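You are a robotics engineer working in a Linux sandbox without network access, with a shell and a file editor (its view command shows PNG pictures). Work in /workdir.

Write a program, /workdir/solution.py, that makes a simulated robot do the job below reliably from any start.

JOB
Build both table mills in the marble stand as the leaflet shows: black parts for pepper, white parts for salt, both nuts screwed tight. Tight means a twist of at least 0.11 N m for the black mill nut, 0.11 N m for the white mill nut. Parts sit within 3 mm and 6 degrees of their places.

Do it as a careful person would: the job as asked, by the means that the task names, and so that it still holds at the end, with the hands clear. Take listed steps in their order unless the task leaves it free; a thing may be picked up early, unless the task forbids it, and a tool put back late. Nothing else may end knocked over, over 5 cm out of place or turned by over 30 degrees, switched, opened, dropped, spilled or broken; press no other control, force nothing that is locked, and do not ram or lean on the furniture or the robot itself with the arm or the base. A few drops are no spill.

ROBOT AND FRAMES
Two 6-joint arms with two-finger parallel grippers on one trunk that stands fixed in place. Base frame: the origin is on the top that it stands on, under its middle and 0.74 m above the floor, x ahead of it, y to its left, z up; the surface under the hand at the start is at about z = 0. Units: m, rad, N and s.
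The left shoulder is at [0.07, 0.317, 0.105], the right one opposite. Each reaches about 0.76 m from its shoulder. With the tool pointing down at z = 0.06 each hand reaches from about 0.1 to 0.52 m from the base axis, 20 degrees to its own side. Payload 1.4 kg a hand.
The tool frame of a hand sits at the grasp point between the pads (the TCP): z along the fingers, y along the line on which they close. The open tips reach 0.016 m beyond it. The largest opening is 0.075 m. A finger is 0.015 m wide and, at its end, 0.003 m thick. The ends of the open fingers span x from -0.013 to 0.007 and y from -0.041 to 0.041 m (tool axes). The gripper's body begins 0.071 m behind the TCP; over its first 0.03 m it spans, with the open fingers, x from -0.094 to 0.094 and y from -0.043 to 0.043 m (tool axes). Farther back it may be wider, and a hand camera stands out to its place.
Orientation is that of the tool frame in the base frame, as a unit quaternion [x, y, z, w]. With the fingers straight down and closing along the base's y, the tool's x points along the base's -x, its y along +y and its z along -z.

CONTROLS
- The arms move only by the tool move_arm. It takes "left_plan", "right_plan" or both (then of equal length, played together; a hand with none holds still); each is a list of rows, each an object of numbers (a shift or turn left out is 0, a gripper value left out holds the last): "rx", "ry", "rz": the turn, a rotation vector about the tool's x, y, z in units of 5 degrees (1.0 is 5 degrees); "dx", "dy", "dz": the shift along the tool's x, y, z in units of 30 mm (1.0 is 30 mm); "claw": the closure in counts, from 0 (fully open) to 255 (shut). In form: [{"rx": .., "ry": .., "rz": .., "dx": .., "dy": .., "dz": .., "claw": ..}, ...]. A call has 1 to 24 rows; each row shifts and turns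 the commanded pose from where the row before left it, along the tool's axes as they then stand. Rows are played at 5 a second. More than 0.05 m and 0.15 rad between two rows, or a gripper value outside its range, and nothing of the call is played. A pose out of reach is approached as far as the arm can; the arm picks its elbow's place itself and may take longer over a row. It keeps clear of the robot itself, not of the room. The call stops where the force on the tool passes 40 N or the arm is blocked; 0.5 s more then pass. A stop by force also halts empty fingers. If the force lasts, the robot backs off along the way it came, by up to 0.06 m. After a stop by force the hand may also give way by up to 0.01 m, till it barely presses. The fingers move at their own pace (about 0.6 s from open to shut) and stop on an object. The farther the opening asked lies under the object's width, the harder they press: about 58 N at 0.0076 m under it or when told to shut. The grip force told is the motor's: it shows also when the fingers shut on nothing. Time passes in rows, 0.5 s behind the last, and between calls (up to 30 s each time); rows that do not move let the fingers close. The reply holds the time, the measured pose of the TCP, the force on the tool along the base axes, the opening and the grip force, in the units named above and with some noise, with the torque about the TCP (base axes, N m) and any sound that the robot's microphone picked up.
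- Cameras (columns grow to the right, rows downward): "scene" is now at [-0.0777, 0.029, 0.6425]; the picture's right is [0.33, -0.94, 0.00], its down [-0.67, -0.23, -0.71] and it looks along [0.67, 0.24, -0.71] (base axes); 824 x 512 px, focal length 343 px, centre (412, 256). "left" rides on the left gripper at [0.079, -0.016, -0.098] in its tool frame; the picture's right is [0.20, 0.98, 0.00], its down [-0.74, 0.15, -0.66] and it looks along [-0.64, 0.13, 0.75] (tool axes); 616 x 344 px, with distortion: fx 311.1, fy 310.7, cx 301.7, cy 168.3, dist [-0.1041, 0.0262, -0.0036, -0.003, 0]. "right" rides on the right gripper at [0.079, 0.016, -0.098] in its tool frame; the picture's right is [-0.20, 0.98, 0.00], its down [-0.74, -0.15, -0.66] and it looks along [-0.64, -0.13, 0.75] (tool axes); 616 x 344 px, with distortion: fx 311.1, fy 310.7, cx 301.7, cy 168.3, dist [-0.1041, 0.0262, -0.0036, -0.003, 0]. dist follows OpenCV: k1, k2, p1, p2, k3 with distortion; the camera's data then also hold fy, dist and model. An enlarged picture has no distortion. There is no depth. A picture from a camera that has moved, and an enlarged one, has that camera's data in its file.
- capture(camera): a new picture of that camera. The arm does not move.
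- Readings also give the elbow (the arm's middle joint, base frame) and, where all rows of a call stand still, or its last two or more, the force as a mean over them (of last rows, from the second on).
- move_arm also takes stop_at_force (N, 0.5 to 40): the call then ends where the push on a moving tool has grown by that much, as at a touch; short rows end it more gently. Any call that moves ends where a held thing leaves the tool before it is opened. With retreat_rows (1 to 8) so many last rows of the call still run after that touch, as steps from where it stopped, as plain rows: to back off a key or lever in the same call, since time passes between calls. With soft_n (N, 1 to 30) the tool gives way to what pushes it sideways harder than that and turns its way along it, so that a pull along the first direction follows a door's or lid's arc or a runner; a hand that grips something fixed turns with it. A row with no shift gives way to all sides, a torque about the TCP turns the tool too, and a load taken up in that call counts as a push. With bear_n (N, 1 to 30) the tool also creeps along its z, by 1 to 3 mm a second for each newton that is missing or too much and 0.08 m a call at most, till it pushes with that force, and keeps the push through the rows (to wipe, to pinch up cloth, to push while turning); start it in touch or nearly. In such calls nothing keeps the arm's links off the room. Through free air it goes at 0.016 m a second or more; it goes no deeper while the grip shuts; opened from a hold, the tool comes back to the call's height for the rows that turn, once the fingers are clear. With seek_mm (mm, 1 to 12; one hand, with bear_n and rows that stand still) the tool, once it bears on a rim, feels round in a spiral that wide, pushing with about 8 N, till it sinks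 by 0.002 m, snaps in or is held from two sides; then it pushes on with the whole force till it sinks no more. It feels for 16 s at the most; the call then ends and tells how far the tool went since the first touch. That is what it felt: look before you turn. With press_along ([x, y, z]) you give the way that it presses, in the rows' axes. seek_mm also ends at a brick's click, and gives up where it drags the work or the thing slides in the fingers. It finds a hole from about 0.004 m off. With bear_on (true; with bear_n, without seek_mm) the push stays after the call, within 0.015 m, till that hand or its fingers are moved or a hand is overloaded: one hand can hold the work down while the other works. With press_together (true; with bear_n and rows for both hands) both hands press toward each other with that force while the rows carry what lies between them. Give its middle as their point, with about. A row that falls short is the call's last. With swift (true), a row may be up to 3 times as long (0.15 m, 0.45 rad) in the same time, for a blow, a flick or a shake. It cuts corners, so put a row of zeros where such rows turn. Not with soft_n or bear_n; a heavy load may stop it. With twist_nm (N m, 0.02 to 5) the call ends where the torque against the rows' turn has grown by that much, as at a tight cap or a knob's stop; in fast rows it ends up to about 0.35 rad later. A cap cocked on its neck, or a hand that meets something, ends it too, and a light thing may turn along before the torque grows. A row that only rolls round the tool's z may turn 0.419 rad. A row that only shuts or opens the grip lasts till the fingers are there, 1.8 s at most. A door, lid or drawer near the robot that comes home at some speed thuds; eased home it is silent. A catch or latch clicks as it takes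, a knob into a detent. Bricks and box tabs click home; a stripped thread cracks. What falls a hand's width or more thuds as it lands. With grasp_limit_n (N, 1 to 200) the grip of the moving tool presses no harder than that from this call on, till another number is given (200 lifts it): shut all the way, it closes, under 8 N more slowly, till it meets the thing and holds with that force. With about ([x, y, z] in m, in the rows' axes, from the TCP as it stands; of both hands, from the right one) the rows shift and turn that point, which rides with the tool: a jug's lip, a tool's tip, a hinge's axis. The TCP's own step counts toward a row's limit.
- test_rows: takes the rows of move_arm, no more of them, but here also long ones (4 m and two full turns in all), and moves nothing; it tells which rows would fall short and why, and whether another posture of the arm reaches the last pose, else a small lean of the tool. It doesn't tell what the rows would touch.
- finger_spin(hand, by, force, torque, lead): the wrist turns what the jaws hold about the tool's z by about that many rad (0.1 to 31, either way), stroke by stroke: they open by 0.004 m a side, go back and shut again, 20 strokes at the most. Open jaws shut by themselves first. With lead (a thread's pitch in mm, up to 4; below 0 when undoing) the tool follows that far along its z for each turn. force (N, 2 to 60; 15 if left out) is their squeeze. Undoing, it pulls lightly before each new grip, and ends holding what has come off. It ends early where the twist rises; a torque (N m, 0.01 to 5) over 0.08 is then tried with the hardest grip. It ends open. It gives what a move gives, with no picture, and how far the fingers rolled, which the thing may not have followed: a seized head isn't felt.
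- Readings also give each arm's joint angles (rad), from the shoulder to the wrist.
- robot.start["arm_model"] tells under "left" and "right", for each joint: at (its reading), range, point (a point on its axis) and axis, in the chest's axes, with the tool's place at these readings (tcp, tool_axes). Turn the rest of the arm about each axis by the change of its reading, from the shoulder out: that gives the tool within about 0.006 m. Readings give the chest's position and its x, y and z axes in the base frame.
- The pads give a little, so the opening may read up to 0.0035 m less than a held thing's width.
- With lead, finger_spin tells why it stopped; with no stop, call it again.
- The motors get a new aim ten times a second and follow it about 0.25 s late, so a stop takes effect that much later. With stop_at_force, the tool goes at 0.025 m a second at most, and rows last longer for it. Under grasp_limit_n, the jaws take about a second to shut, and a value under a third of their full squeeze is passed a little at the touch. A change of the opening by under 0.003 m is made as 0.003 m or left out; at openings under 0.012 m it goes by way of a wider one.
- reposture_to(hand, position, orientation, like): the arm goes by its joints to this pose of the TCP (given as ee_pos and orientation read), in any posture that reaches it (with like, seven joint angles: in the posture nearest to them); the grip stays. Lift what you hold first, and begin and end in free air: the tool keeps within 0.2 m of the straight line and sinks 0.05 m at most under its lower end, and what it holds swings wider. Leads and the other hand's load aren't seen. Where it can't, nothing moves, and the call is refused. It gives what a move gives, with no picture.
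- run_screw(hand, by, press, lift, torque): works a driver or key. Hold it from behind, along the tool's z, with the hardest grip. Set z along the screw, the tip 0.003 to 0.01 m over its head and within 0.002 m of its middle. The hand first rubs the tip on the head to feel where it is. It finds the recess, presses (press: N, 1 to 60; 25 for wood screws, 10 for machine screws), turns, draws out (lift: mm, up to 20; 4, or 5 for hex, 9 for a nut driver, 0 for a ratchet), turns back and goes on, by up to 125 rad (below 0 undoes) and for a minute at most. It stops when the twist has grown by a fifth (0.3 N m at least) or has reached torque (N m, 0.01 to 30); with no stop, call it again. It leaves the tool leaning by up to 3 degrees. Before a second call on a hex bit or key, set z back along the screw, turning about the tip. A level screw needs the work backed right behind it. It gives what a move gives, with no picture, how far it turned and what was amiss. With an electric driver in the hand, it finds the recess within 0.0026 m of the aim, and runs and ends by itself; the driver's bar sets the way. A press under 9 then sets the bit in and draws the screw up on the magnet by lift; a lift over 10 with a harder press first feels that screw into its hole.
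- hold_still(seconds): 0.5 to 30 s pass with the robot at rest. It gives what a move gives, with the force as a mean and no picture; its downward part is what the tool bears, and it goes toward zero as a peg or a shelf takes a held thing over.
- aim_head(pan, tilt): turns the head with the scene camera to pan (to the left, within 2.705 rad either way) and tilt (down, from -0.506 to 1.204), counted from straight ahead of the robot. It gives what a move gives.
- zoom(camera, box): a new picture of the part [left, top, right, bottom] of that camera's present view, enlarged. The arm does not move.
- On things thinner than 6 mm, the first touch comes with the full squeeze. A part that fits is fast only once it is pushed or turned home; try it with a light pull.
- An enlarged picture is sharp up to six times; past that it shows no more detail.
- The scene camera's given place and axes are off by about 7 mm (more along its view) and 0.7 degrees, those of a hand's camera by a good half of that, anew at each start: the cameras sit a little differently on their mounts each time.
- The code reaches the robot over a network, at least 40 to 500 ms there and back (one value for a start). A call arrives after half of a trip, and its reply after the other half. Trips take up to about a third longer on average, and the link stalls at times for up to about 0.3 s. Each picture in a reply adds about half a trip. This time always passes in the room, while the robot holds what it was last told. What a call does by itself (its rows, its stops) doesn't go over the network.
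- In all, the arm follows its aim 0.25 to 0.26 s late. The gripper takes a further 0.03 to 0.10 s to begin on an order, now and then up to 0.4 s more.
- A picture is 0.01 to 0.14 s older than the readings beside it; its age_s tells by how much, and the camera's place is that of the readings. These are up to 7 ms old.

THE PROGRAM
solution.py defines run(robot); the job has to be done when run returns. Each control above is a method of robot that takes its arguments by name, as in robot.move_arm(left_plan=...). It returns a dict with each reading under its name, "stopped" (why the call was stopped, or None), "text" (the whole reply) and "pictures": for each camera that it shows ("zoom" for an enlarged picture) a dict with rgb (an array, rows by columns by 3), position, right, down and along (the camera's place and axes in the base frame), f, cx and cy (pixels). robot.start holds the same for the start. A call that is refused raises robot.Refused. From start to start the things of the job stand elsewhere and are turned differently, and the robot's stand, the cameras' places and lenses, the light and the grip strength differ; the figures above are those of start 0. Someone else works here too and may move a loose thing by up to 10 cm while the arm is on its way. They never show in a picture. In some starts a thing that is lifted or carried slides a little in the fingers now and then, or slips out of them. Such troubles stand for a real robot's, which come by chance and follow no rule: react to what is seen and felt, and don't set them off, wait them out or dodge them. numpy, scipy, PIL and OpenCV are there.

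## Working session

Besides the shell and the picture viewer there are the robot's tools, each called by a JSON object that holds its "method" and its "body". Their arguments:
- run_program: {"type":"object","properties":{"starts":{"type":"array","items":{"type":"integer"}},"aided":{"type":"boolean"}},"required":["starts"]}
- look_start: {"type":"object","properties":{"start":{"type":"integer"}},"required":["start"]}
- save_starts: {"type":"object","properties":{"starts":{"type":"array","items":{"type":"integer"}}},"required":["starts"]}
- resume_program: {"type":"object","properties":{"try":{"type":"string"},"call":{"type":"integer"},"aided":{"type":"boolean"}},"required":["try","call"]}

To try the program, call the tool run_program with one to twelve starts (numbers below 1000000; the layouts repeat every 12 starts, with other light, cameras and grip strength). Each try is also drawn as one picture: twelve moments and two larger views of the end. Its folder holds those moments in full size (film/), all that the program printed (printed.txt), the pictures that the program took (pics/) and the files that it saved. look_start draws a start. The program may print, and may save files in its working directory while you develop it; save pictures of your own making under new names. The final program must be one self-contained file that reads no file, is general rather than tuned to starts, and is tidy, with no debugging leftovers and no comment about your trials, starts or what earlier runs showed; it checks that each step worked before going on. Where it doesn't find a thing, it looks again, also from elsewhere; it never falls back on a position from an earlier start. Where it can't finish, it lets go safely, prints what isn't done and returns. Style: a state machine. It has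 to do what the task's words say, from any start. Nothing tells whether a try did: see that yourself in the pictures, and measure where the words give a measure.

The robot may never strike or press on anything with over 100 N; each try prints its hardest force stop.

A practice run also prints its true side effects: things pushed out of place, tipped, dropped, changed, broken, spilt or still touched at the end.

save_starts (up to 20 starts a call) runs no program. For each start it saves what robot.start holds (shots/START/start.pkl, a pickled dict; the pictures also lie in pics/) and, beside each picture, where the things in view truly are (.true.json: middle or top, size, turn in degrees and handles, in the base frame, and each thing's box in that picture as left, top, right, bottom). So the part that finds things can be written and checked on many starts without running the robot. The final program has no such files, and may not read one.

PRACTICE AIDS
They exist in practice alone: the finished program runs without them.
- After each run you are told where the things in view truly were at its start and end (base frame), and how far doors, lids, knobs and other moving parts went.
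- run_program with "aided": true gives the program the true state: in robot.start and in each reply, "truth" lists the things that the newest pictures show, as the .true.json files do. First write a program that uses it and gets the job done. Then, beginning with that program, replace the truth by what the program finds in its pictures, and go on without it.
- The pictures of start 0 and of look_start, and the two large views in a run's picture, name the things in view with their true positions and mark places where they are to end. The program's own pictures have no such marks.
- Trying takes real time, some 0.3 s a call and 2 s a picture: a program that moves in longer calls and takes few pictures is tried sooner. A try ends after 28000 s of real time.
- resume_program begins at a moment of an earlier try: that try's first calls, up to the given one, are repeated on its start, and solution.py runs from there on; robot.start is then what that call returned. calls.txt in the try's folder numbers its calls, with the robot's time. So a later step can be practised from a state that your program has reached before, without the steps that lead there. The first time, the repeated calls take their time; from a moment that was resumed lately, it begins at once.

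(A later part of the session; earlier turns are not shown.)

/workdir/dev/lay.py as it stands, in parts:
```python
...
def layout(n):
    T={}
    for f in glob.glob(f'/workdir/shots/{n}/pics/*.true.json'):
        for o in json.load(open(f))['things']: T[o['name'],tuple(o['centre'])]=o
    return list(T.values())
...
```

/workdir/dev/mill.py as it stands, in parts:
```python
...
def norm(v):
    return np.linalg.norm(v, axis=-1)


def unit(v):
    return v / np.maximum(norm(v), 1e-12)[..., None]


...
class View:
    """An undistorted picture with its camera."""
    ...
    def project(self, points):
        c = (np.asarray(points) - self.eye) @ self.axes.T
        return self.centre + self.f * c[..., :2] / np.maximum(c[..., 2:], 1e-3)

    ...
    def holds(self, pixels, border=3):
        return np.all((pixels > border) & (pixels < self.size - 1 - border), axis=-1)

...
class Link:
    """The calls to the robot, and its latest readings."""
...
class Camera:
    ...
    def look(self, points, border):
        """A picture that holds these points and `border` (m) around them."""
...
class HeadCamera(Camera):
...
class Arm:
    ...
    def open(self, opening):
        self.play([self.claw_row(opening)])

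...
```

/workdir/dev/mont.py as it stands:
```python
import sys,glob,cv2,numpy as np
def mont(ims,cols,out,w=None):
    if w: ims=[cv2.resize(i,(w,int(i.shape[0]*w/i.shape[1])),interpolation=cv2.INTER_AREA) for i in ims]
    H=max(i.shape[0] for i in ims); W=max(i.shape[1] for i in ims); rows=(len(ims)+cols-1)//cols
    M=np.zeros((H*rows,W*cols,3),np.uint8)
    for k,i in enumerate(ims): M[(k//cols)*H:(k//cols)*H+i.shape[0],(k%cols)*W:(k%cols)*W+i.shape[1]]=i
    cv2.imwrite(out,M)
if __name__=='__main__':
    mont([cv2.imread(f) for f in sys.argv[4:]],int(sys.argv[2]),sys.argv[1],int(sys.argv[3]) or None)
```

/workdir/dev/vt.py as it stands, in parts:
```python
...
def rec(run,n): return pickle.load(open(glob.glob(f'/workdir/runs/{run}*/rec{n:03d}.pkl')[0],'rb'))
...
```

{"method": "run_program", "body": {"starts": [12,13,14,15,16,17,18,19,20,21,22,23], "aided": true}}

```text
start 12: the program ran to its end; ended at 43 s after 73 calls; force stops 0; side effects: none; picture: runs/013_start12/film.png
truly, at the start (base frame, m): marble mill stand middle [0.369, 0.289, 0.013], turned -86.0 degrees; peppercorn jar middle [0.52, -0.117, 0.074], turned 154.0 degrees; mill spring middle [0.138, 0.457, 0.008], turned 65.0 degrees; black grinding ring middle [0.351, 0.465, 0.012], turned -31.0 degrees; black grinding cone middle [0.281, 0.469, 0.01], turned 119.0 degrees; steel mill crown middle [0.451, 0.103, 0.025], turned 59.0 degrees; rock salt jar middle [0.335, 0.073, 0.074], turned -123.0 degrees; mill spring middle [0.487, 0.372, 0.008], turned -167.0 degrees; white grinding ring middle [0.574, 0.466, 0.012], turned 4.0 degrees; white grinding cone middle [0.421, 0.439, 0.01], turned -165.0 degrees; steel mill crown middle [0.47, 0.013, 0.025],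 turned 148.0 degrees; black mill nut middle [0.473, 0.509, 0.009], turned -36.0 degrees; white mill nut middle [0.479, 0.214, 0.009], turned -27.0 degrees; red crossbar middle [0.4, -0.3, 0.021], turned 0.0 degrees; bar rest middle [0.4, -0.255, 0.007], turned 0.0 degrees; funnel bridge middle [0.4, -0.215, 0.018], turned 0.0 degrees
truly, at the end (base frame, m): marble mill stand middle [0.369, 0.289, 0.013], turned -86.0 degrees; mill spring middle [0.138, 0.457, 0.008], turned 65.0 degrees; black grinding ring middle [0.351, 0.465, 0.012], turned -31.0 degrees; white grinding ring middle [0.574, 0.466, 0.012], turned 4.0 degrees; black mill nut middle [0.473, 0.509, 0.009], turned -36.0 degrees; white mill nut middle [0.479, 0.214, 0.009], turned -27.0 degrees
left [-0.033  -0.5127  1.1192  0.9686  0.0274  0.0055] [0.033, -0.511, 0.0, 1.119, 0.969, 1.599, -0.005]
right [ 0.0275 -0.5045  1.1063  0.969  -0.0247 -0.    ] [0.03, -0.506, 0.0, 1.108, 0.967, 1.597, 0.0]

start 13: the program ran to its end; ended at 63 s after 73 calls; force stops 0; side effects: none; picture: runs/013_start13/film.png
truly, at the start (base frame, m): marble mill stand middle [0.312, 0.384, 0.013], turned -88.0 degrees; peppercorn jar middle [0.242, 0.067, 0.074], turned -109.0 degrees; mill spring middle [0.375, 0.201, 0.008], turned 155.0 degrees; black grinding ring middle [0.216, 0.576, 0.012], turned -27.0 degrees; black grinding cone middle [0.235, 0.187, 0.01], turned -142.0 degrees; steel mill crown middle [0.332, 0.037, 0.025], turned -16.0 degrees; rock salt jar middle [0.148, 0.178, 0.074], turned 73.0 degrees; mill spring middle [0.14, 0.485, 0.008], turned 35.0 degrees; white grinding ring middle [0.413, 0.468, 0.012], turned 43.0 degrees; white grinding cone middle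 [0.294, 0.238, 0.01], turned 167.0 degrees; steel mill crown middle [0.333, 0.143, 0.025], turned 11.0 degrees; black mill nut middle [0.325, 0.584, 0.009], turned -145.0 degrees; white mill nut middle [0.447, 0.168, 0.009], turned 34.0 degrees; red crossbar middle [0.35, -0.25, 0.021], turned 0.0 degrees; black thumb nut middle [0.415, -0.38, 0.009], turned -180.0 degrees; bar rest middle [0.35, -0.205, 0.007], turned 0.0 degrees
truly, at the end (base frame, m): marble mill stand middle [0.312, 0.384, 0.013], turned -88.0 degrees; mill spring middle [0.375, 0.201, 0.008], turned 155.0 degrees; white grinding ring middle [0.413, 0.468, 0.012], turned 43.0 degrees; white mill nut middle [0.447, 0.168, 0.009], turned 34.0 degrees
left [ 0.0188 -0.5103  1.1272  0.9567 -0.0117 -0.0014] [-0.021, -0.511, 0.0, 1.129, 0.955, 1.555, 0.0]
right [ 0.0499 -0.5121  1.1131  0.9698 -0.0485  0.0042] [0.044, -0.513, 0.0, 1.114, 0.969, 1.611, 0.003]

start 14: the program ran to its end; ended at 54 s after 73 calls; force stops 0; side effects: none; picture: runs/013_start14/film.png
truly, at the start (base frame, m): marble mill stand middle [0.304, 0.42, 0.013], turned -92.0 degrees; peppercorn jar middle [0.406, 0.322, 0.074], turned -6.0 degrees; mill spring middle [0.357, 0.159, 0.008], turned -17.0 degrees; black grinding ring middle [0.275, 0.624, 0.012], turned -71.0 degrees; black grinding cone middle [0.127, 0.495, 0.01], turned -115.0 degrees; steel mill crown middle [0.31, 0.053, 0.025], turned -144.0 degrees; rock salt jar middle [0.137, -0.029, 0.074], turned 165.0 degrees; mill spring middle [0.56, 0.514, 0.008], turned 93.0 degrees; white grinding ring middle [0.35, 0.582, 0.012], turned -179.0 degrees; white grinding cone middle [0.393, 0.078, 0.01], turned -159.0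 degrees; steel mill crown middle [0.338, 0.236, 0.025], turned 138.0 degrees; white mill nut middle [0.414, 0.225, 0.009], turned 76.0 degrees; red crossbar middle [0.35, -0.25, 0.021], turned 0.0 degrees; black thumb nut middle [0.415, -0.38, 0.009], turned -180.0 degrees; bar rest middle [0.35, -0.205, 0.007], turned 0.0 degrees; funnel bridge middle [0.35, -0.165, 0.018], turned 0.0 degrees
truly, at the end (base frame, m): marble mill stand middle [0.304, 0.42, 0.013], turned -92.0 degrees; peppercorn jar middle [0.406, 0.322, 0.074], turned -6.0 degrees; black grinding ring middle [0.275, 0.624, 0.012], turned -71.0 degrees; black grinding cone middle [0.127, 0.495, 0.01], turned -115.0 degrees; mill spring middle [0.56, 0.514, 0.008], turned 93.0 degrees; white grinding ring middle [0.35, 0.582, 0.012], turned -179.0 degrees; steel mill crown middle [0.338, 0.236, 0.025], turned 138.0 degrees; white mill nut middle [0.414, 0.225, 0.009], turned 76.0 degrees
left [-0.0387 -0.5034  1.105   0.9749  0.0344  0.0012] [0.031, -0.503, 0.0, 1.103, 0.977, 1.595, -0.002]
right [ 0.0155 -0.502   1.0997  0.9759 -0.0127 -0.0028] [0.016, -0.503, 0.0, 1.101, 0.976, 1.585, -0.002]

start 15: the program ran to its end; ended at 48 s after 73 calls; force stops 0; side effects: none; picture: runs/013_start15/film.png
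truly, at the start (base frame, m): marble mill stand middle [0.368, 0.299, 0.013], turned -89.0 degrees; peppercorn jar middle [0.404, 0.023, 0.074], turned 116.0 degrees; mill spring middle [0.451, 0.374, 0.008], turned -151.0 degrees; black grinding ring middle [0.417, 0.106, 0.012], turned -120.0 degrees; black grinding cone middle [0.407, 0.441, 0.01], turned -131.0 degrees; steel mill crown middle [0.558, -0.094, 0.025], turned -149.0 degrees; rock salt jar middle [0.208, 0.096, 0.074], turned -10.0 degrees; mill spring middle [0.292, 0.373, 0.008], turned 109.0 degrees; white grinding ring middle [0.142, 0.427, 0.012], turned -114.0 degrees; steel mill crown middle [0.315, 0.092, 0.025], turned 99.0 degrees; white mill nut middle [0.397, -0.076, 0.009], turned 50.0 degrees; red crossbar middle [0.4, -0.3, 0.021], turned 0.0 degrees; bar rest middle [0.4, -0.255, 0.007], turned 0.0 degrees; funnel bridge middle [0.4, -0.215, 0.018], turned 0.0 degrees; black thumb nut middle [0.465, -0.43, 0.009], turned -180.0 degrees; red press base middle [0.35, -0.465, 0.097], turned -90.0 degrees
truly, at the end (base frame, m): marble mill stand middle [0.368, 0.299, 0.013], turned -89.0 degrees; mill spring middle [0.451, 0.374, 0.008], turned -151.0 degrees; black grinding ring middle [0.417, 0.106, 0.012], turned -120.0 degrees; black grinding cone middle [0.407, 0.441, 0.01], turned -131.0 degrees
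left [ 0.0225 -0.497   1.101   0.9725 -0.0211  0.0015] [-0.023, -0.496, 0.0, 1.1, 0.974, 1.55, -0.002]
right [-0.0048 -0.4988  1.0955  0.9769  0.0091  0.0014] [-0.003, -0.499, 0.0, 1.096, 0.977, 1.564, 0.002]

start 16: the program ran to its end; ended at 48 s after 73 calls; force stops 0; side effects: none; picture: runs/013_start16/film.png
truly, at the start (base frame, m): marble mill stand middle [0.338, 0.267, 0.013], turned -91.0 degrees; peppercorn jar middle [0.152, 0.009, 0.074], turned -17.0 degrees; mill spring middle [0.327, 0.04, 0.008], turned 61.0 degrees; black grinding ring middle [0.466, 0.256, 0.012], turned 56.0 degrees; black grinding cone middle [0.435, 0.351, 0.01], turned -29.0 degrees; steel mill crown middle [0.226, -0.203, 0.025], turned -3.0 degrees; rock salt jar middle [0.461, -0.208, 0.074], turned -94.0 degrees; mill spring middle [0.411, 0.414, 0.008], turned -139.0 degrees; white grinding ring middle [0.157, 0.236, 0.012], turned 41.0 degrees; steel mill crown middle [0.402, 0.102, 0.025], turned 177.0 degrees; black mill nut middle [0.31, 0.421, 0.009], turned -99.0 degrees; white mill nut middle [0.492, 0.396, 0.009], turned -48.0 degrees; funnel bridge middle [0.4, -0.315, 0.018], turned 0.0 degrees; bar rest middle [0.4, -0.355, 0.007], turned 0.0 degrees; red crossbar middle [0.4, -0.4, 0.021], turned 0.0 degrees; mill parts board middle [0.245, 0.235, 0.01], turned -90.0 degrees
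truly, at the end (base frame, m): marble mill stand middle [0.338, 0.267, 0.013], turned -91.0 degrees; black grinding ring middle [0.466, 0.256, 0.012], turned 56.0 degrees; black grinding cone middle [0.435, 0.351, 0.01], turned -29.0 degrees; mill spring middle [0.411, 0.414, 0.008], turned -139.0 degrees; steel mill crown middle [0.402, 0.102, 0.025], turned 177.0 degrees; white mill nut middle [0.492, 0.396, 0.009], turned -48.0 degrees
left [-0.0053 -0.495   1.0914  0.9772  0.0053 -0.    ] [0.007, -0.496, 0.0, 1.093, 0.976, 1.578, 0.0]
right [ 0.0188 -0.5084  1.1109  0.9697 -0.0146  0.0014] [0.016, -0.508, 0.0, 1.112, 0.97, 1.581, 0.002]

start 17: the program ran to its end; ended at 34 s after 73 calls; force stops 0; side effects: none; picture: runs/013_start17/film.png
truly, at the start (base frame, m): marble mill stand middle [0.29, 0.274, 0.013], turned -93.0 degrees; peppercorn jar middle [0.39, 0.026, 0.074], turned 3.0 degrees; mill spring middle [0.302, 0.082, 0.008], turned 33.0 degrees; black grinding ring middle [0.346, 0.527, 0.012], turned -144.0 degrees; black grinding cone middle [0.567, 0.394, 0.01], turned 140.0 degrees; steel mill crown middle [0.15, -0.104, 0.025], turned -178.0 degrees; rock salt jar middle [0.06, 0.128, 0.074], turned -156.0 degrees; mill spring middle [0.251, 0.133, 0.008], turned 84.0 degrees; white grinding ring middle [0.246, 0.496, 0.012], turned 103.0 degrees; steel mill crown middle [0.146, 0.045, 0.025], turned -81.0 degrees; black mill nut middle [0.399, 0.281, 0.009], turned -88.0 degrees; white mill nut middle [0.357, -0.045, 0.009], turned 75.0 degrees; funnel bridge middle [0.35, -0.265, 0.018], turned 0.0 degrees; red crossbar middle [0.35, -0.35, 0.021], turned 0.0 degrees; bar rest middle [0.35, -0.305, 0.007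], turned 0.0 degrees; black thumb nut middle [0.415, -0.48, 0.009], turned -180.0 degrees
truly, at the end (base frame, m): marble mill stand middle [0.29, 0.274, 0.013], turned -93.0 degrees; black grinding ring middle [0.346, 0.527, 0.012], turned -144.0 degrees; black grinding cone middle [0.567, 0.394, 0.01], turned 140.0 degrees; black mill nut middle [0.399, 0.281, 0.009], turned -88.0 degrees
left [-0.0097 -0.5017  1.0974  0.9751  0.0068  0.    ] [0.009, -0.501, 0.0, 1.098, 0.974, 1.578, 0.0]
right [ 0.0324 -0.4925  1.085   0.9868 -0.0324  0.0088] [0.033, -0.49, 0.0, 1.082, 0.988, 1.602, 0.009]

start 18: the program ran to its end; ended at 45 s after 73 calls; force stops 0; side effects: none; picture: runs/013_start18/film.png
truly, at the start (base frame, m): marble mill stand middle [0.395, 0.281, 0.013], turned 92.0 degrees; peppercorn jar middle [0.456, -0.12, 0.074], turned 90.0 degrees; mill spring middle [0.238, 0.095, 0.017], turned -112.0 degrees; black grinding ring middle [0.436, -0.045, 0.012], turned 68.0 degrees; black grinding cone middle [0.125, 0.014, 0.01], turned -112.0 degrees; steel mill crown middle [0.493, -0.294, 0.025], turned 43.0 degrees; rock salt jar middle [0.276, -0.214, 0.074], turned 151.0 degrees; mill spring middle [0.483, 0.184, 0.008], turned 120.0 degrees; white grinding ring middle [0.524, 0.258, 0.012], turned 119.0 degrees; white grinding cone middle [0.105, 0.143, 0.01], turned 12.0 degrees; steel mill crown middle [0.326, 0.047, 0.025], turned 95.0 degrees; black mill nut middle [0.138, 0.237, 0.009], turned -56.0 degrees; white mill nut middle [0.263, -0.009, 0.009], turned -8.0 degrees; funnel bridge middle [0.4, -0.415, 0.018], turned 0.0 degrees; bar rest middle [0.4, -0.455, 0.007], turned 0.0 degrees; mill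 parts board middle [0.256, 0.184, 0.01], turned -91.0 degrees
truly, at the end (base frame, m): marble mill stand middle [0.395, 0.281, 0.013], turned 92.0 degrees; mill spring middle [0.483, 0.184, 0.008], turned 120.0 degrees; white grinding ring middle [0.524, 0.258, 0.012], turned 119.0 degrees
left [ 0.0214 -0.5074  1.1131  0.968  -0.0256 -0.0042] [-0.023, -0.506, 0.0, 1.11, 0.972, 1.545, 0.003]
right [ 0.0137 -0.4909  1.0896  0.9862 -0.0166 -0.0026] [0.014, -0.492, 0.0, 1.093, 0.983, 1.587, -0.003]

start 19: the program ran to its end; ended at 40 s after 73 calls; force stops 0; side effects: none; picture: runs/013_start19/film.png
truly, at the start (base frame, m): marble mill stand middle [0.298, 0.165, 0.013], turned -86.0 degrees; peppercorn jar middle [0.372, -0.311, 0.074], turned -87.0 degrees; mill spring middle [0.153, -0.142, 0.008], turned -138.0 degrees; black grinding ring middle [0.182, -0.01, 0.012], turned 141.0 degrees; black grinding cone middle [0.245, 0.37, 0.01], turned 9.0 degrees; steel mill crown middle [0.516, -0.348, 0.025], turned -107.0 degrees; rock salt jar middle [0.32, -0.203, 0.074], turned -126.0 degrees; mill spring middle [0.434, 0.099, 0.008], turned -103.0 degrees; white grinding ring middle [0.444, 0.256, 0.012], turned 126.0 degrees; white grinding cone middle [0.296, -0.297, 0.01], turned 10.0 degrees; steel mill crown middle [0.406, 0.032, 0.025], turned -177.0 degrees; black mill nut middle [0.402, 0.192, 0.009], turned 132.0 degrees; white mill nut middle [0.531, 0.309, 0.009], turned 131.0 degrees; funnel bridge middle [0.35, -0.415, 0.018], turned 0.0 degrees; bar rest middle [0.35, -0.455, 0.007], turned 0.0 degrees; red crossbar middle [0.35, -0.5, 0.021], turned 0.0 degrees
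truly, at the end (base frame, m): mill spring middle [0.434, 0.099, 0.008], turned -103.0 degrees; white grinding ring middle [0.444, 0.256, 0.012], turned 126.0 degrees; steel mill crown middle [0.406, 0.032, 0.025], turned -177.0 degrees; black mill nut middle [0.402, 0.192, 0.009], turned 132.0 degrees; white mill nut middle [0.531, 0.309, 0.009], turned 131.0 degrees
left [-0.0073 -0.4913  1.0783  0.9895  0.0059 -0.0015] [0.005, -0.492, 0.0, 1.08, 0.988, 1.573, 0.002]
right [ 0.0363 -0.5122  1.1188  0.967  -0.0405 -0.0041] [0.037, -0.513, 0.0, 1.119, 0.967, 1.611, -0.005]

start 20: the program ran to its end; ended at 53 s after 73 calls; force stops 0; side effects: none; picture: runs/013_start20/film.png
truly, at the start (base frame, m): marble mill stand middle [0.412, 0.259, 0.013], turned -122.0 degrees; peppercorn jar middle [0.455, -0.009, 0.074], turned -128.0 degrees; mill spring middle [0.27, 0.062, 0.006], turned 26.0 degrees; black grinding ring middle [0.216, 0.347, 0.012], turned -115.0 degrees; black grinding cone middle [0.571, 0.346, 0.01], turned 92.0 degrees; steel mill crown middle [0.46, -0.116, 0.025], turned 2.0 degrees; rock salt jar middle [0.146, -0.013, 0.074], turned 91.0 degrees; mill spring middle [0.184, 0.26, 0.017], turned -70.0 degrees; white grinding ring middle [0.275, 0.412, 0.012], turned -28.0 degrees; white grinding cone middle [0.185, -0.191, 0.01], turned -79.0 degrees; steel mill crown middle [0.244, -0.291, 0.025], turned -5.0 degrees; black mill nut middle [0.385, 0.08, 0.009], turned -74.0 degrees; white mill nut middle [0.326, -0.057, 0.009], turned -21.0 degrees; funnel bridge middle [0.4, -0.365, 0.018], turned 0.0 degrees; bar rest middle [0.4, -0.405, 0.007], turned 0.0 degrees; red crossbar middle [0.4, -0.45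, 0.021], turned 0.0 degrees
truly, at the end (base frame, m): marble mill stand middle [0.412, 0.259, 0.013], turned -122.0 degrees; black grinding cone middle [0.571, 0.346, 0.01], turned 92.0 degrees; black mill nut middle [0.385, 0.08, 0.009], turned -74.0 degrees
left [ 0.008  -0.5088  1.1123  0.9673 -0.015  -0.0014] [-0.009, -0.508, 0.0, 1.112, 0.967, 1.557, 0.002]
right [-0.0084 -0.5     1.0988  0.9734  0.0112 -0.    ] [-0.009, -0.499, 0.0, 1.098, 0.974, 1.559, -0.002]

start 21: the program ran to its end; ended at 78 s after 73 calls; force stops 0; side effects: none; picture: runs/013_start21/film.png
truly, at the start (base frame, m): marble mill stand middle [0.33, 0.273, 0.013], turned -87.0 degrees; peppercorn jar middle [0.365, 0.026, 0.074], turned -91.0 degrees; mill spring middle [0.532, 0.458, 0.008], turned 140.0 degrees; steel mill crown middle [0.494, -0.123, 0.025], turned -122.0 degrees; rock salt jar middle [0.219, 0.049, 0.074], turned -175.0 degrees; mill spring middle [0.391, 0.133, 0.008], turned 48.0 degrees; white grinding cone middle [0.223, 0.119, 0.01], turned 154.0 degrees; steel mill crown middle [0.11, -0.091, 0.025], turned 122.0 degrees; black mill nut middle [0.287, 0.121, 0.009], turned 44.0 degrees; white mill nut middle [0.116, 0.209, 0.009], turned -85.0 degrees; funnel bridge middle [0.35, -0.265, 0.018], turned 0.0 degrees; red crossbar middle [0.35, -0.35, 0.021], turned 0.0 degrees; bar rest middle [0.35, -0.305, 0.007], turned 0.0 degrees; black thumb nut middle [0.415, -0.48, 0.009], turned -180.0 degrees; leaflet middle [0.577, 0.147, 0.133], turned -89.0 degrees; mill parts board middle [0.195, 0.285, 0.01], turned -90.0 degrees
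truly, at the end (base frame, m): marble mill stand middle [0.33, 0.273, 0.013], turned -87.0 degrees; mill spring middle [0.391, 0.133, 0.008], turned 48.0 degrees
left [-0.0041 -0.5006  1.1039  0.9731 -0.0015 -0.0028] [0.002, -0.501, 0.0, 1.105, 0.972, 1.567, 0.002]
right [ 0.     -0.504   1.1031  0.9717  0.     -0.    ] [0.0, -0.504, 0.0, 1.103, 0.974, 1.571, 0.0]

start 22: the program ran to its end; ended at 60 s after 73 calls; force stops 0; side effects: none; picture: runs/013_start22/film.png
truly, at the start (base frame, m): marble mill stand middle [0.38, 0.301, 0.013], turned -89.0 degrees; peppercorn jar middle [0.246, 0.042, 0.074], turned -123.0 degrees; mill spring middle [0.461, 0.28, 0.008], turned 32.0 degrees; black grinding ring middle [0.478, 0.346, 0.012], turned -82.0 degrees; black grinding cone middle [0.223, 0.517, 0.01], turned 115.0 degrees; steel mill crown middle [0.484, -0.071, 0.025], turned 144.0 degrees; rock salt jar middle [0.38, 0.129, 0.074], turned 36.0 degrees; white grinding ring middle [0.506, 0.484, 0.012], turned -66.0 degrees; white grinding cone middle [0.355, 0.521, 0.01], turned -179.0 degrees; steel mill crown middle [0.373, 0.031, 0.025], turned 41.0 degrees; black mill nut middle [0.46, 0.017, 0.009], turned -135.0 degrees; white mill nut middle [0.284, 0.132, 0.009], turned -8.0 degrees; red crossbar middle [0.4, -0.3, 0.021], turned 0.0 degrees; bar rest middle [0.4, -0.255, 0.007], turned 0.0 degrees; funnel bridge middle [0.4, -0.215, 0.018], turned 0.0 degrees; black thumb nut middle [0.465, -0.43, 0.009], turned -180.0 degrees
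truly, at the end (base frame, m): marble mill stand middle [0.38, 0.301, 0.013], turned -89.0 degrees; mill spring middle [0.461, 0.28, 0.008], turned 32.0 degrees; black grinding ring middle [0.478, 0.346, 0.012], turned -82.0 degrees; rock salt jar middle [0.38, 0.129, 0.074], turned 36.0 degrees; white grinding ring middle [0.506, 0.484, 0.012], turned -66.0 degrees; white grinding cone middle [0.355, 0.521, 0.01], turned -179.0 degrees; black mill nut middle [0.46, 0.017, 0.009], turned -135.0 degrees
left [ 0.0236 -0.5064  1.1135  0.9665 -0.0194  0.0015] [-0.023, -0.506, 0.0, 1.114, 0.967, 1.552, -0.002]
right [ 0.0494 -0.5184  1.1345  0.9547 -0.0452 -0.0014] [0.047, -0.517, 0.0, 1.131, 0.956, 1.613, -0.002]

start 23: the program ran to its end; ended at 50 s after 73 calls; force stops 0; side effects: none; picture: runs/013_start23/film.png
truly, at the start (base frame, m): marble mill stand middle [0.384, 0.333, 0.013], turned -99.0 degrees; peppercorn jar middle [0.432, 0.147, 0.074], turned -21.0 degrees; mill spring middle [0.512, 0.507, 0.008], turned 72.0 degrees; black grinding ring middle [0.318, 0.162, 0.012], turned 78.0 degrees; black grinding cone middle [0.215, 0.566, 0.01], turned -12.0 degrees; steel mill crown middle [0.508, -0.095, 0.025], turned 36.0 degrees; rock salt jar middle [0.363, 0.064, 0.074], turned -89.0 degrees; mill spring middle [0.374, 0.512, 0.008], turned -35.0 degrees; white grinding ring middle [0.149, 0.389, 0.012], turned -16.0 degrees; white grinding cone middle [0.432, 0.513, 0.01], turned 147.0 degrees; steel mill crown middle [0.19, 0.129, 0.025], turned 83.0 degrees; black mill nut middle [0.126, 0.201, 0.009], turned -10.0 degrees; white mill nut middle [0.429, 0.033, 0.009], turned -45.0 degrees; red crossbar middle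 [0.4, -0.3, 0.021], turned 0.0 degrees; bar rest middle [0.4, -0.255, 0.007], turned 0.0 degrees; funnel bridge middle [0.4, -0.215, 0.018], turned 0.0 degrees
truly, at the end (base frame, m): marble mill stand middle [0.384, 0.333, 0.013], turned -99.0 degrees; peppercorn jar middle [0.432, 0.147, 0.074], turned -21.0 degrees; mill spring middle [0.512, 0.507, 0.008], turned 72.0 degrees; black grinding cone middle [0.215, 0.566, 0.01], turned -12.0 degrees; mill spring middle [0.374, 0.512, 0.008], turned -35.0 degrees; white grinding ring middle [0.149, 0.389, 0.012], turned -16.0 degrees; white grinding cone middle [0.432, 0.513, 0.01], turned 147.0 degrees
left [-0.0364 -0.497   1.0852  0.9912  0.0266  0.0068] [0.038, -0.499, 0.0, 1.089, 0.988, 1.6, -0.007]
right [-0.0173 -0.5218  1.1424  0.9516  0.0201 -0.    ] [-0.016, -0.52, 0.0, 1.14, 0.955, 1.553, 0.0]
```

```bash
cd /workdir/dev; python - <<'E'
from vt import *
ims=[]
for s in range(12,24):
    r=rec(f'013_start{s}',8); ims.append(r['pic']['rgb'][:,:,::-1].copy())
mont(ims[:9],3,'/tmp/a.png',w=660)
ims=[rec('013_start19',n)['pic']['rgb'][:,:,::-1].copy() for n in (54,55,56,57,0,1,2,3)]
mont(ims,4,'/tmp/b.png',w=480)
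E
```

```text
(no output)
```

View /tmp/a.png

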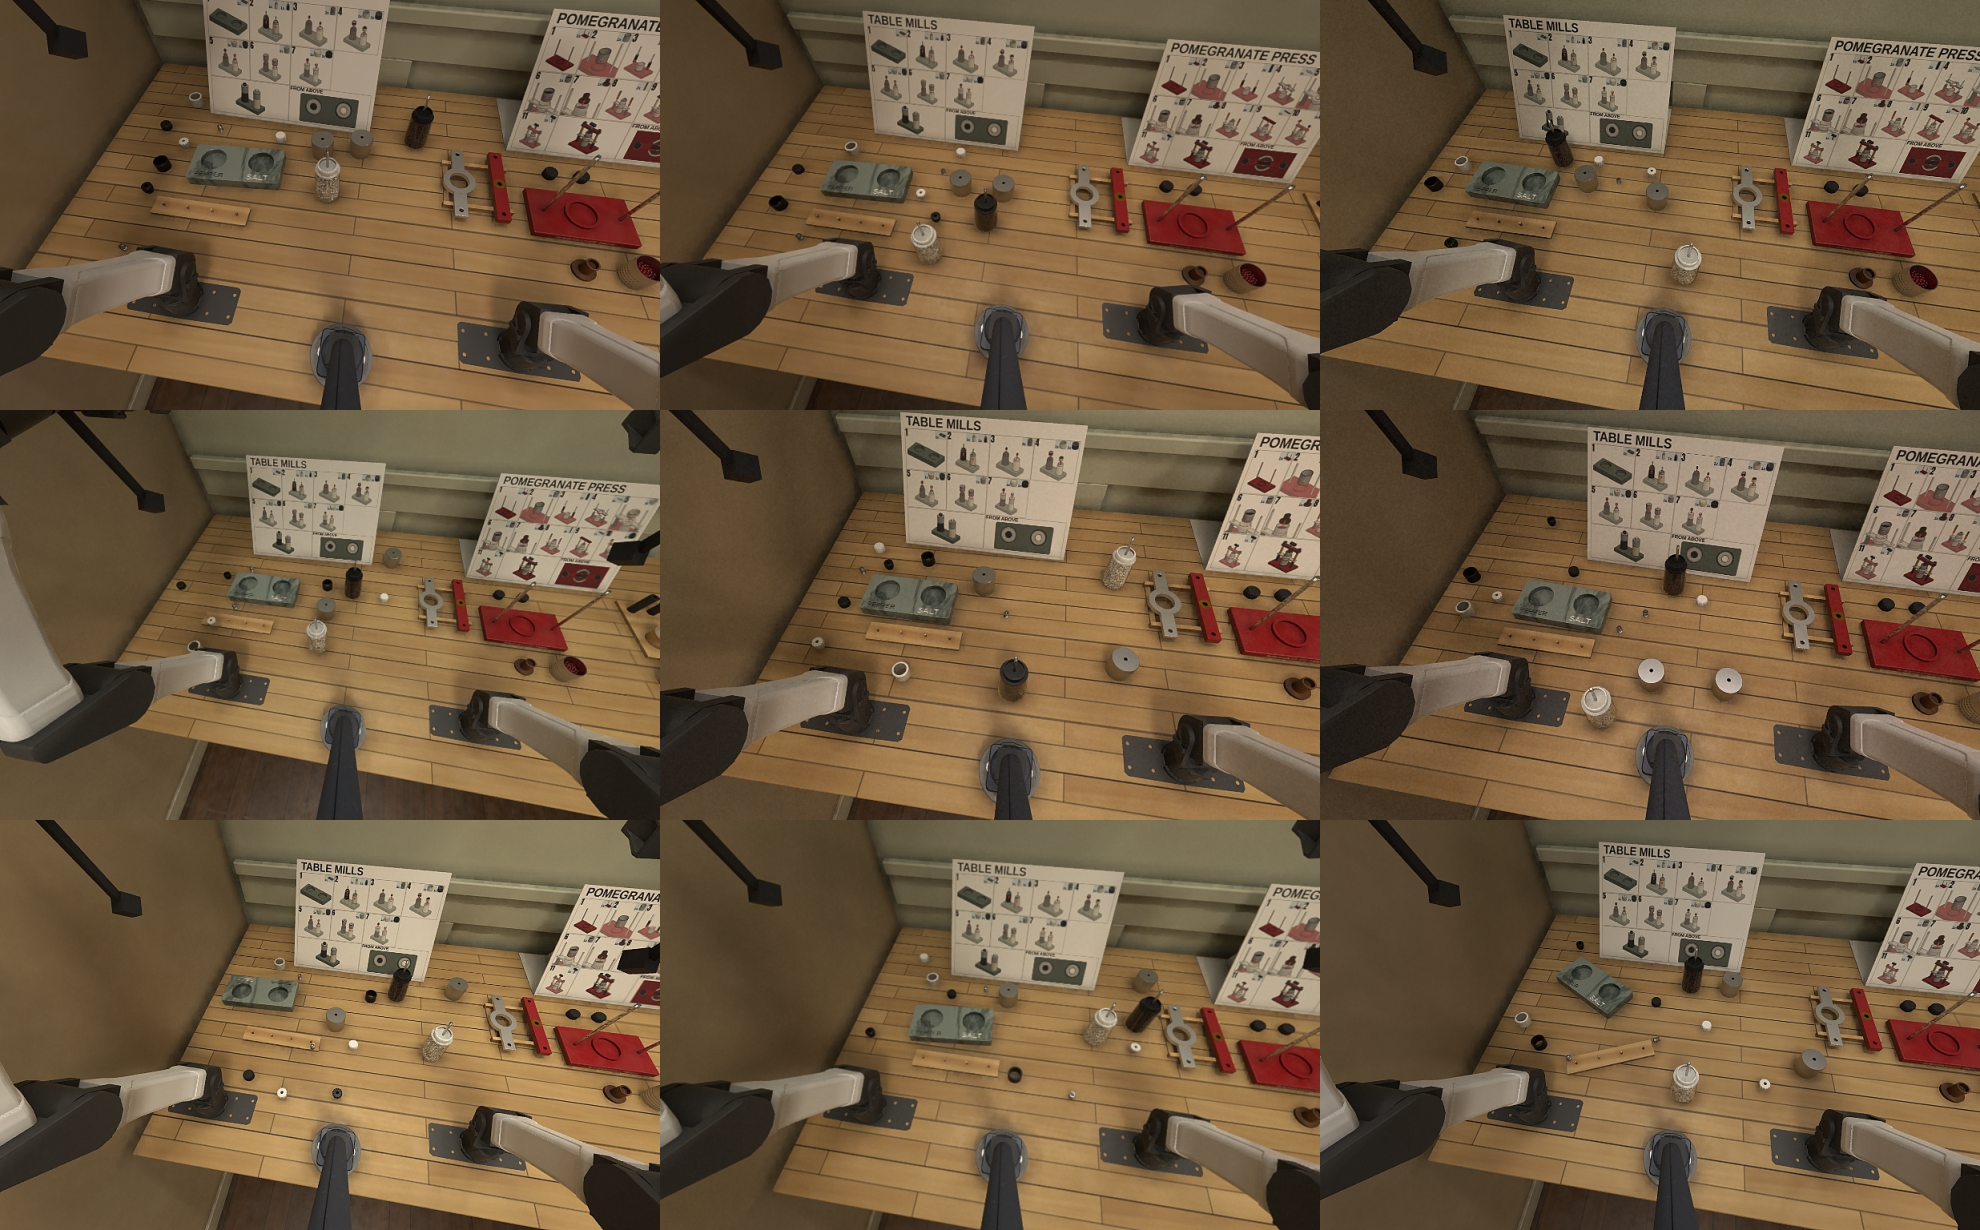

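View /tmp/b.png

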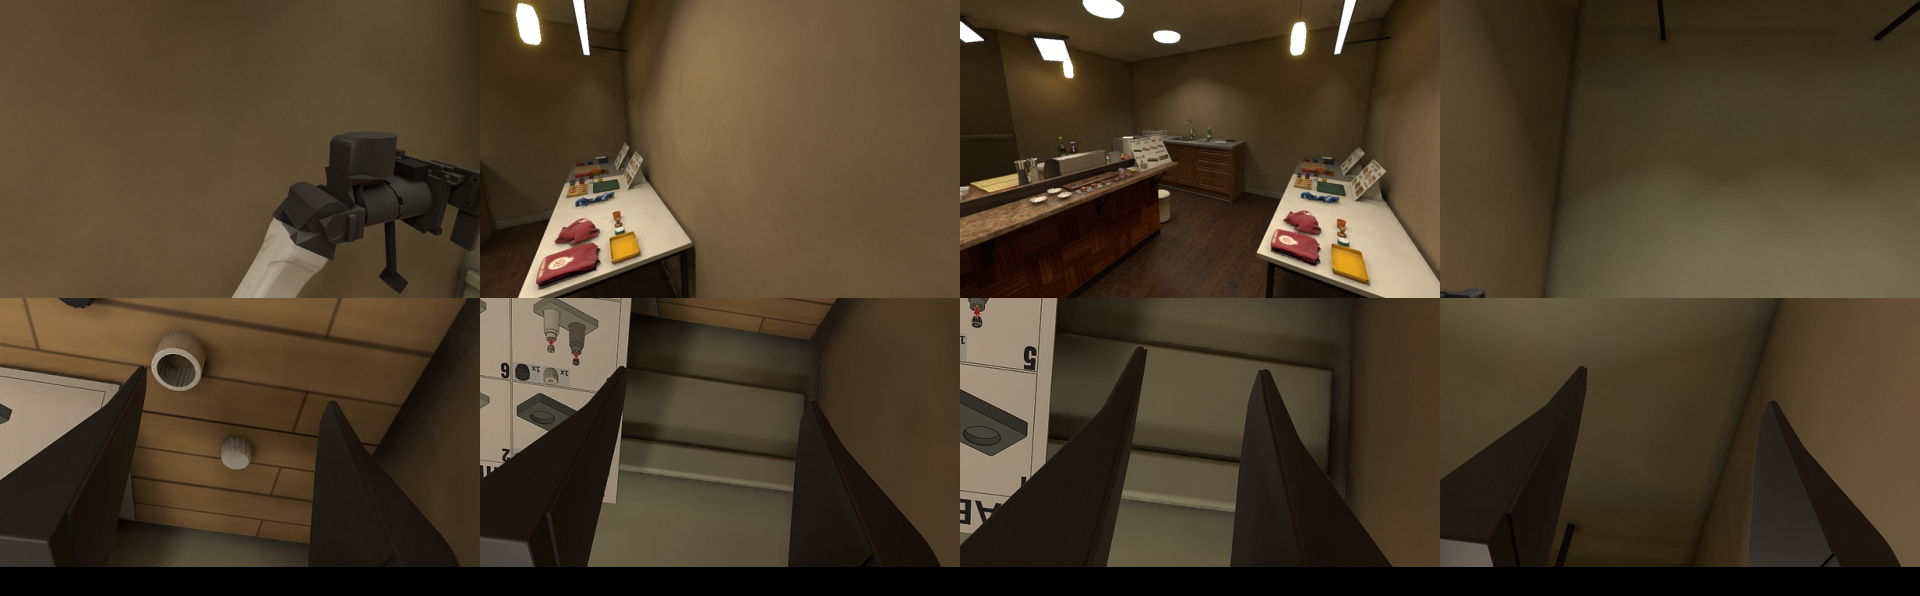

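```bash
cd /workdir/dev; cat > t2.py <<'E'
from vt import *
import sys
def ortho(views,res=.001):
    X,Y=np.meshgrid(np.arange(.85,-.1,-res),np.arange(.85,-.65,-res),indexing='ij')
    P=np.stack([X,Y,0*X],-1); im=np.zeros(X.shape+(3,),np.float32); seen=np.zeros(X.shape,bool)
    for v in views:
        px=v.project(P).astype(np.float32); ok=v.holds(px,-1.5)
        im[ok]=cv2.remap(v.rgb,px,None,cv2.INTER_LINEAR,borderMode=cv2.BORDER_REPLICATE)[ok]; seen|=ok
    return im,seen
ims=[]
for s in map(int,sys.argv[1:]):
    V=[View(rec(f'013_start{s}',n)['pic']) for n in range(9,18)]
    im,seen=ortho(V)
    sm=cv2.GaussianBlur(im,(0,0),1.0)
    wood=np.median(sm[350:750,400:1100].reshape(-1,3),0); print(wood)
    w=unit(wood); L=sm@w; off=norm(sm-L[...,None]*w)/np.maximum(L,.4*norm(wood))
    f=np.maximum(np.clip((off-.04)/.08,0,1),np.clip((.5-L/norm(wood))/.2,0,1))
    ims+=[np.clip(im[:,:,::-1]*1.2,0,255).astype(np.uint8),cv2.cvtColor((f*255).astype(np.uint8),cv2.COLOR_GRAY2BGR)]
mont(ims,2,'/tmp/a.png',w=1000)
E
python t2.py 17 20
```

```text
[148.71 113.01  73.89]
[143.92 111.98  74.31]
```

View /tmp/a.png

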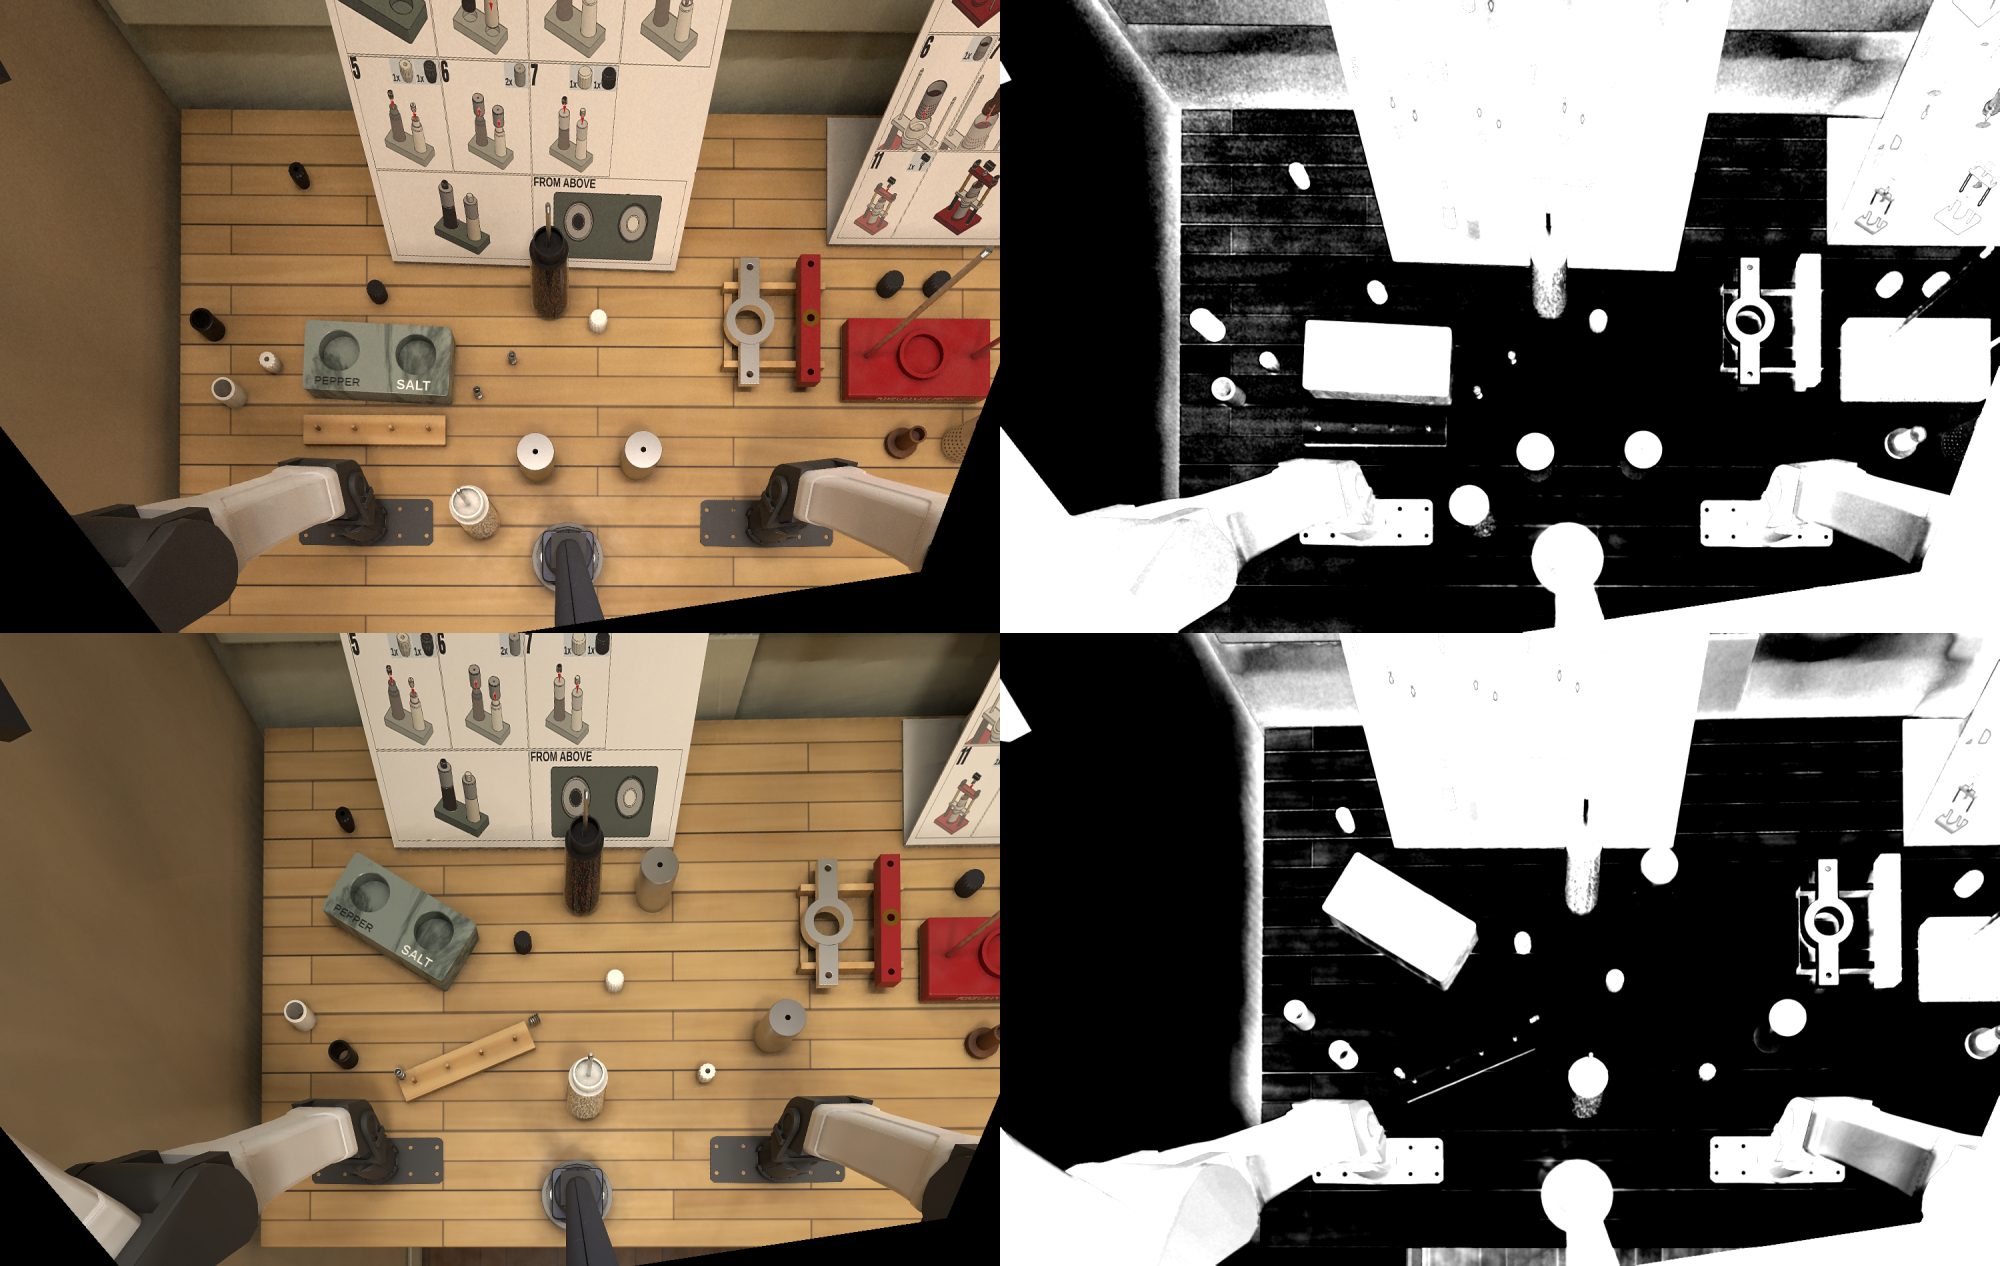

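```bash
cd /workdir/dev; cat > emu.py <<'E'
from vt import *
import functools
@functools.lru_cache(2)
def mosaic(s):
    R=[rec(f'013_start{s}',n) for n in range(18,54)]
    M=np.vstack([np.hstack([R[j*6+i]['pic']['rgb'] for i in range(6)]) for j in range(6)])
    return M,rec(f'013_start{s}',8)['pic'],[rec(f'013_start{s}',n) for n in range(9,18)]
def truth(s):
    T={}
    for n in range(8,18):
        for o in rec(f'013_start{s}',n)['truth']: T[o['name'],tuple(o['centre'])]=o
    import lay
    for o in lay.layout(s%12): T[o['name'],tuple(o['centre'])]=o
    return list(T.values())
class Rob:
    class Refused(Exception): pass
    def __init__(o,s):
        o.s=s; o.M,o.P,o.T=mosaic(s); o.n=0
        o.start=dict(pickle.load(open(f'/workdir/shots/{s%12}/start.pkl','rb'))); o.start.update(rec(f'013_start{s}',8)['state']); o.start['pictures']=dict(o.start['pictures'],scene=o.P)
        for h,n in(('left',3),('right',7)):
            r=rec(f'013_start{s}',n); o.start['pictures'][h]=dict(o.start['pictures'][h],**{k:r['pic'][k] for k in('position','right','down','along')})
    def aim_head(o,**k): return {}
    def capture(o,camera): return {'pictures':{camera:o.P}}
    def zoom(o,camera,box):
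        o.n+=1
        for t in o.T:
            if np.abs(np.array(t['box'])-box).max()<1: return {'pictures':{'zoom':t['pic']}}
        l,t,r,b=np.round(np.array(box)*6).astype(int); k=824*6/(r-l)
        P=dict(o.P,rgb=cv2.resize(o.M[t:b,l:r],(824,512),interpolation=cv2.INTER_AREA),f=o.P['f']*k,cx=(o.P['cx']-l/6)*k,cy=(o.P['cy']-t/6)*k)
        return {'pictures':{'zoom':P}}
if __name__=='__main__':
    for n in (9,10,18,19,25): r=rec('013_start12',n); print(r['box'],{k:v for k,v in r['pic'].items() if k in('f','cx','cy')})
    print({k:v for k,v in rec('013_start12',8)['pic'].items() if k in('f','cx','cy')})
    ims=[]
    for s in (12,15,18,19,20,21):
        h=HeadCamera(Link(Rob(s)),'scene')
        for nm in('spring','ring','cone','nut'):
            L=[o for o in truth(s) if nm in o['name'].split()[-1]][:3 if nm=='nut' else 2]
            for o in (L+L)[:3 if nm=='nut' else 2]:
                v=h.look(o['centre'],.01); u=np.clip(v.project(o['centre']).astype(int),70,v.size.astype(int)-70)
                ims.append(cv2.resize((255*(v.rgb[u[1]-70:u[1]+70,u[0]-70:u[0]+70,::-1]/255)**.75).astype(np.uint8),None,fx=1.5,fy=1.5,interpolation=cv2.INTER_CUBIC))
    mont(ims,9,'/tmp/a.png')
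E
python emu.py
```

```text
[0.0, 0.0, 274.6666666666667, 170.66666666666666] {'f': 1247.8, 'cx': 1235.8, 'cy': 767.9}
[274.66666666666663, 0.0, 549.3333333333334, 170.66666666666666] {'f': 1247.8, 'cx': 412.0, 'cy': 767.9}
[0.0, 0.0, 137.33333333333334, 85.33333333333333] {'f': 2496.7, 'cx': 2472.6, 'cy': 1536.4}
[137.33333333333331, 0.0, 274.6666666666667, 85.33333333333333] {'f': 2494.9, 'cx': 1647.4, 'cy': 1535.3}
[137.33333333333331, 85.33333333333334, 274.6666666666667, 170.66666666666666] {'f': 2494.1, 'cx': 1647.0, 'cy': 1023.4}
{'f': 416.0, 'cx': 412.0, 'cy': 256.0}
```

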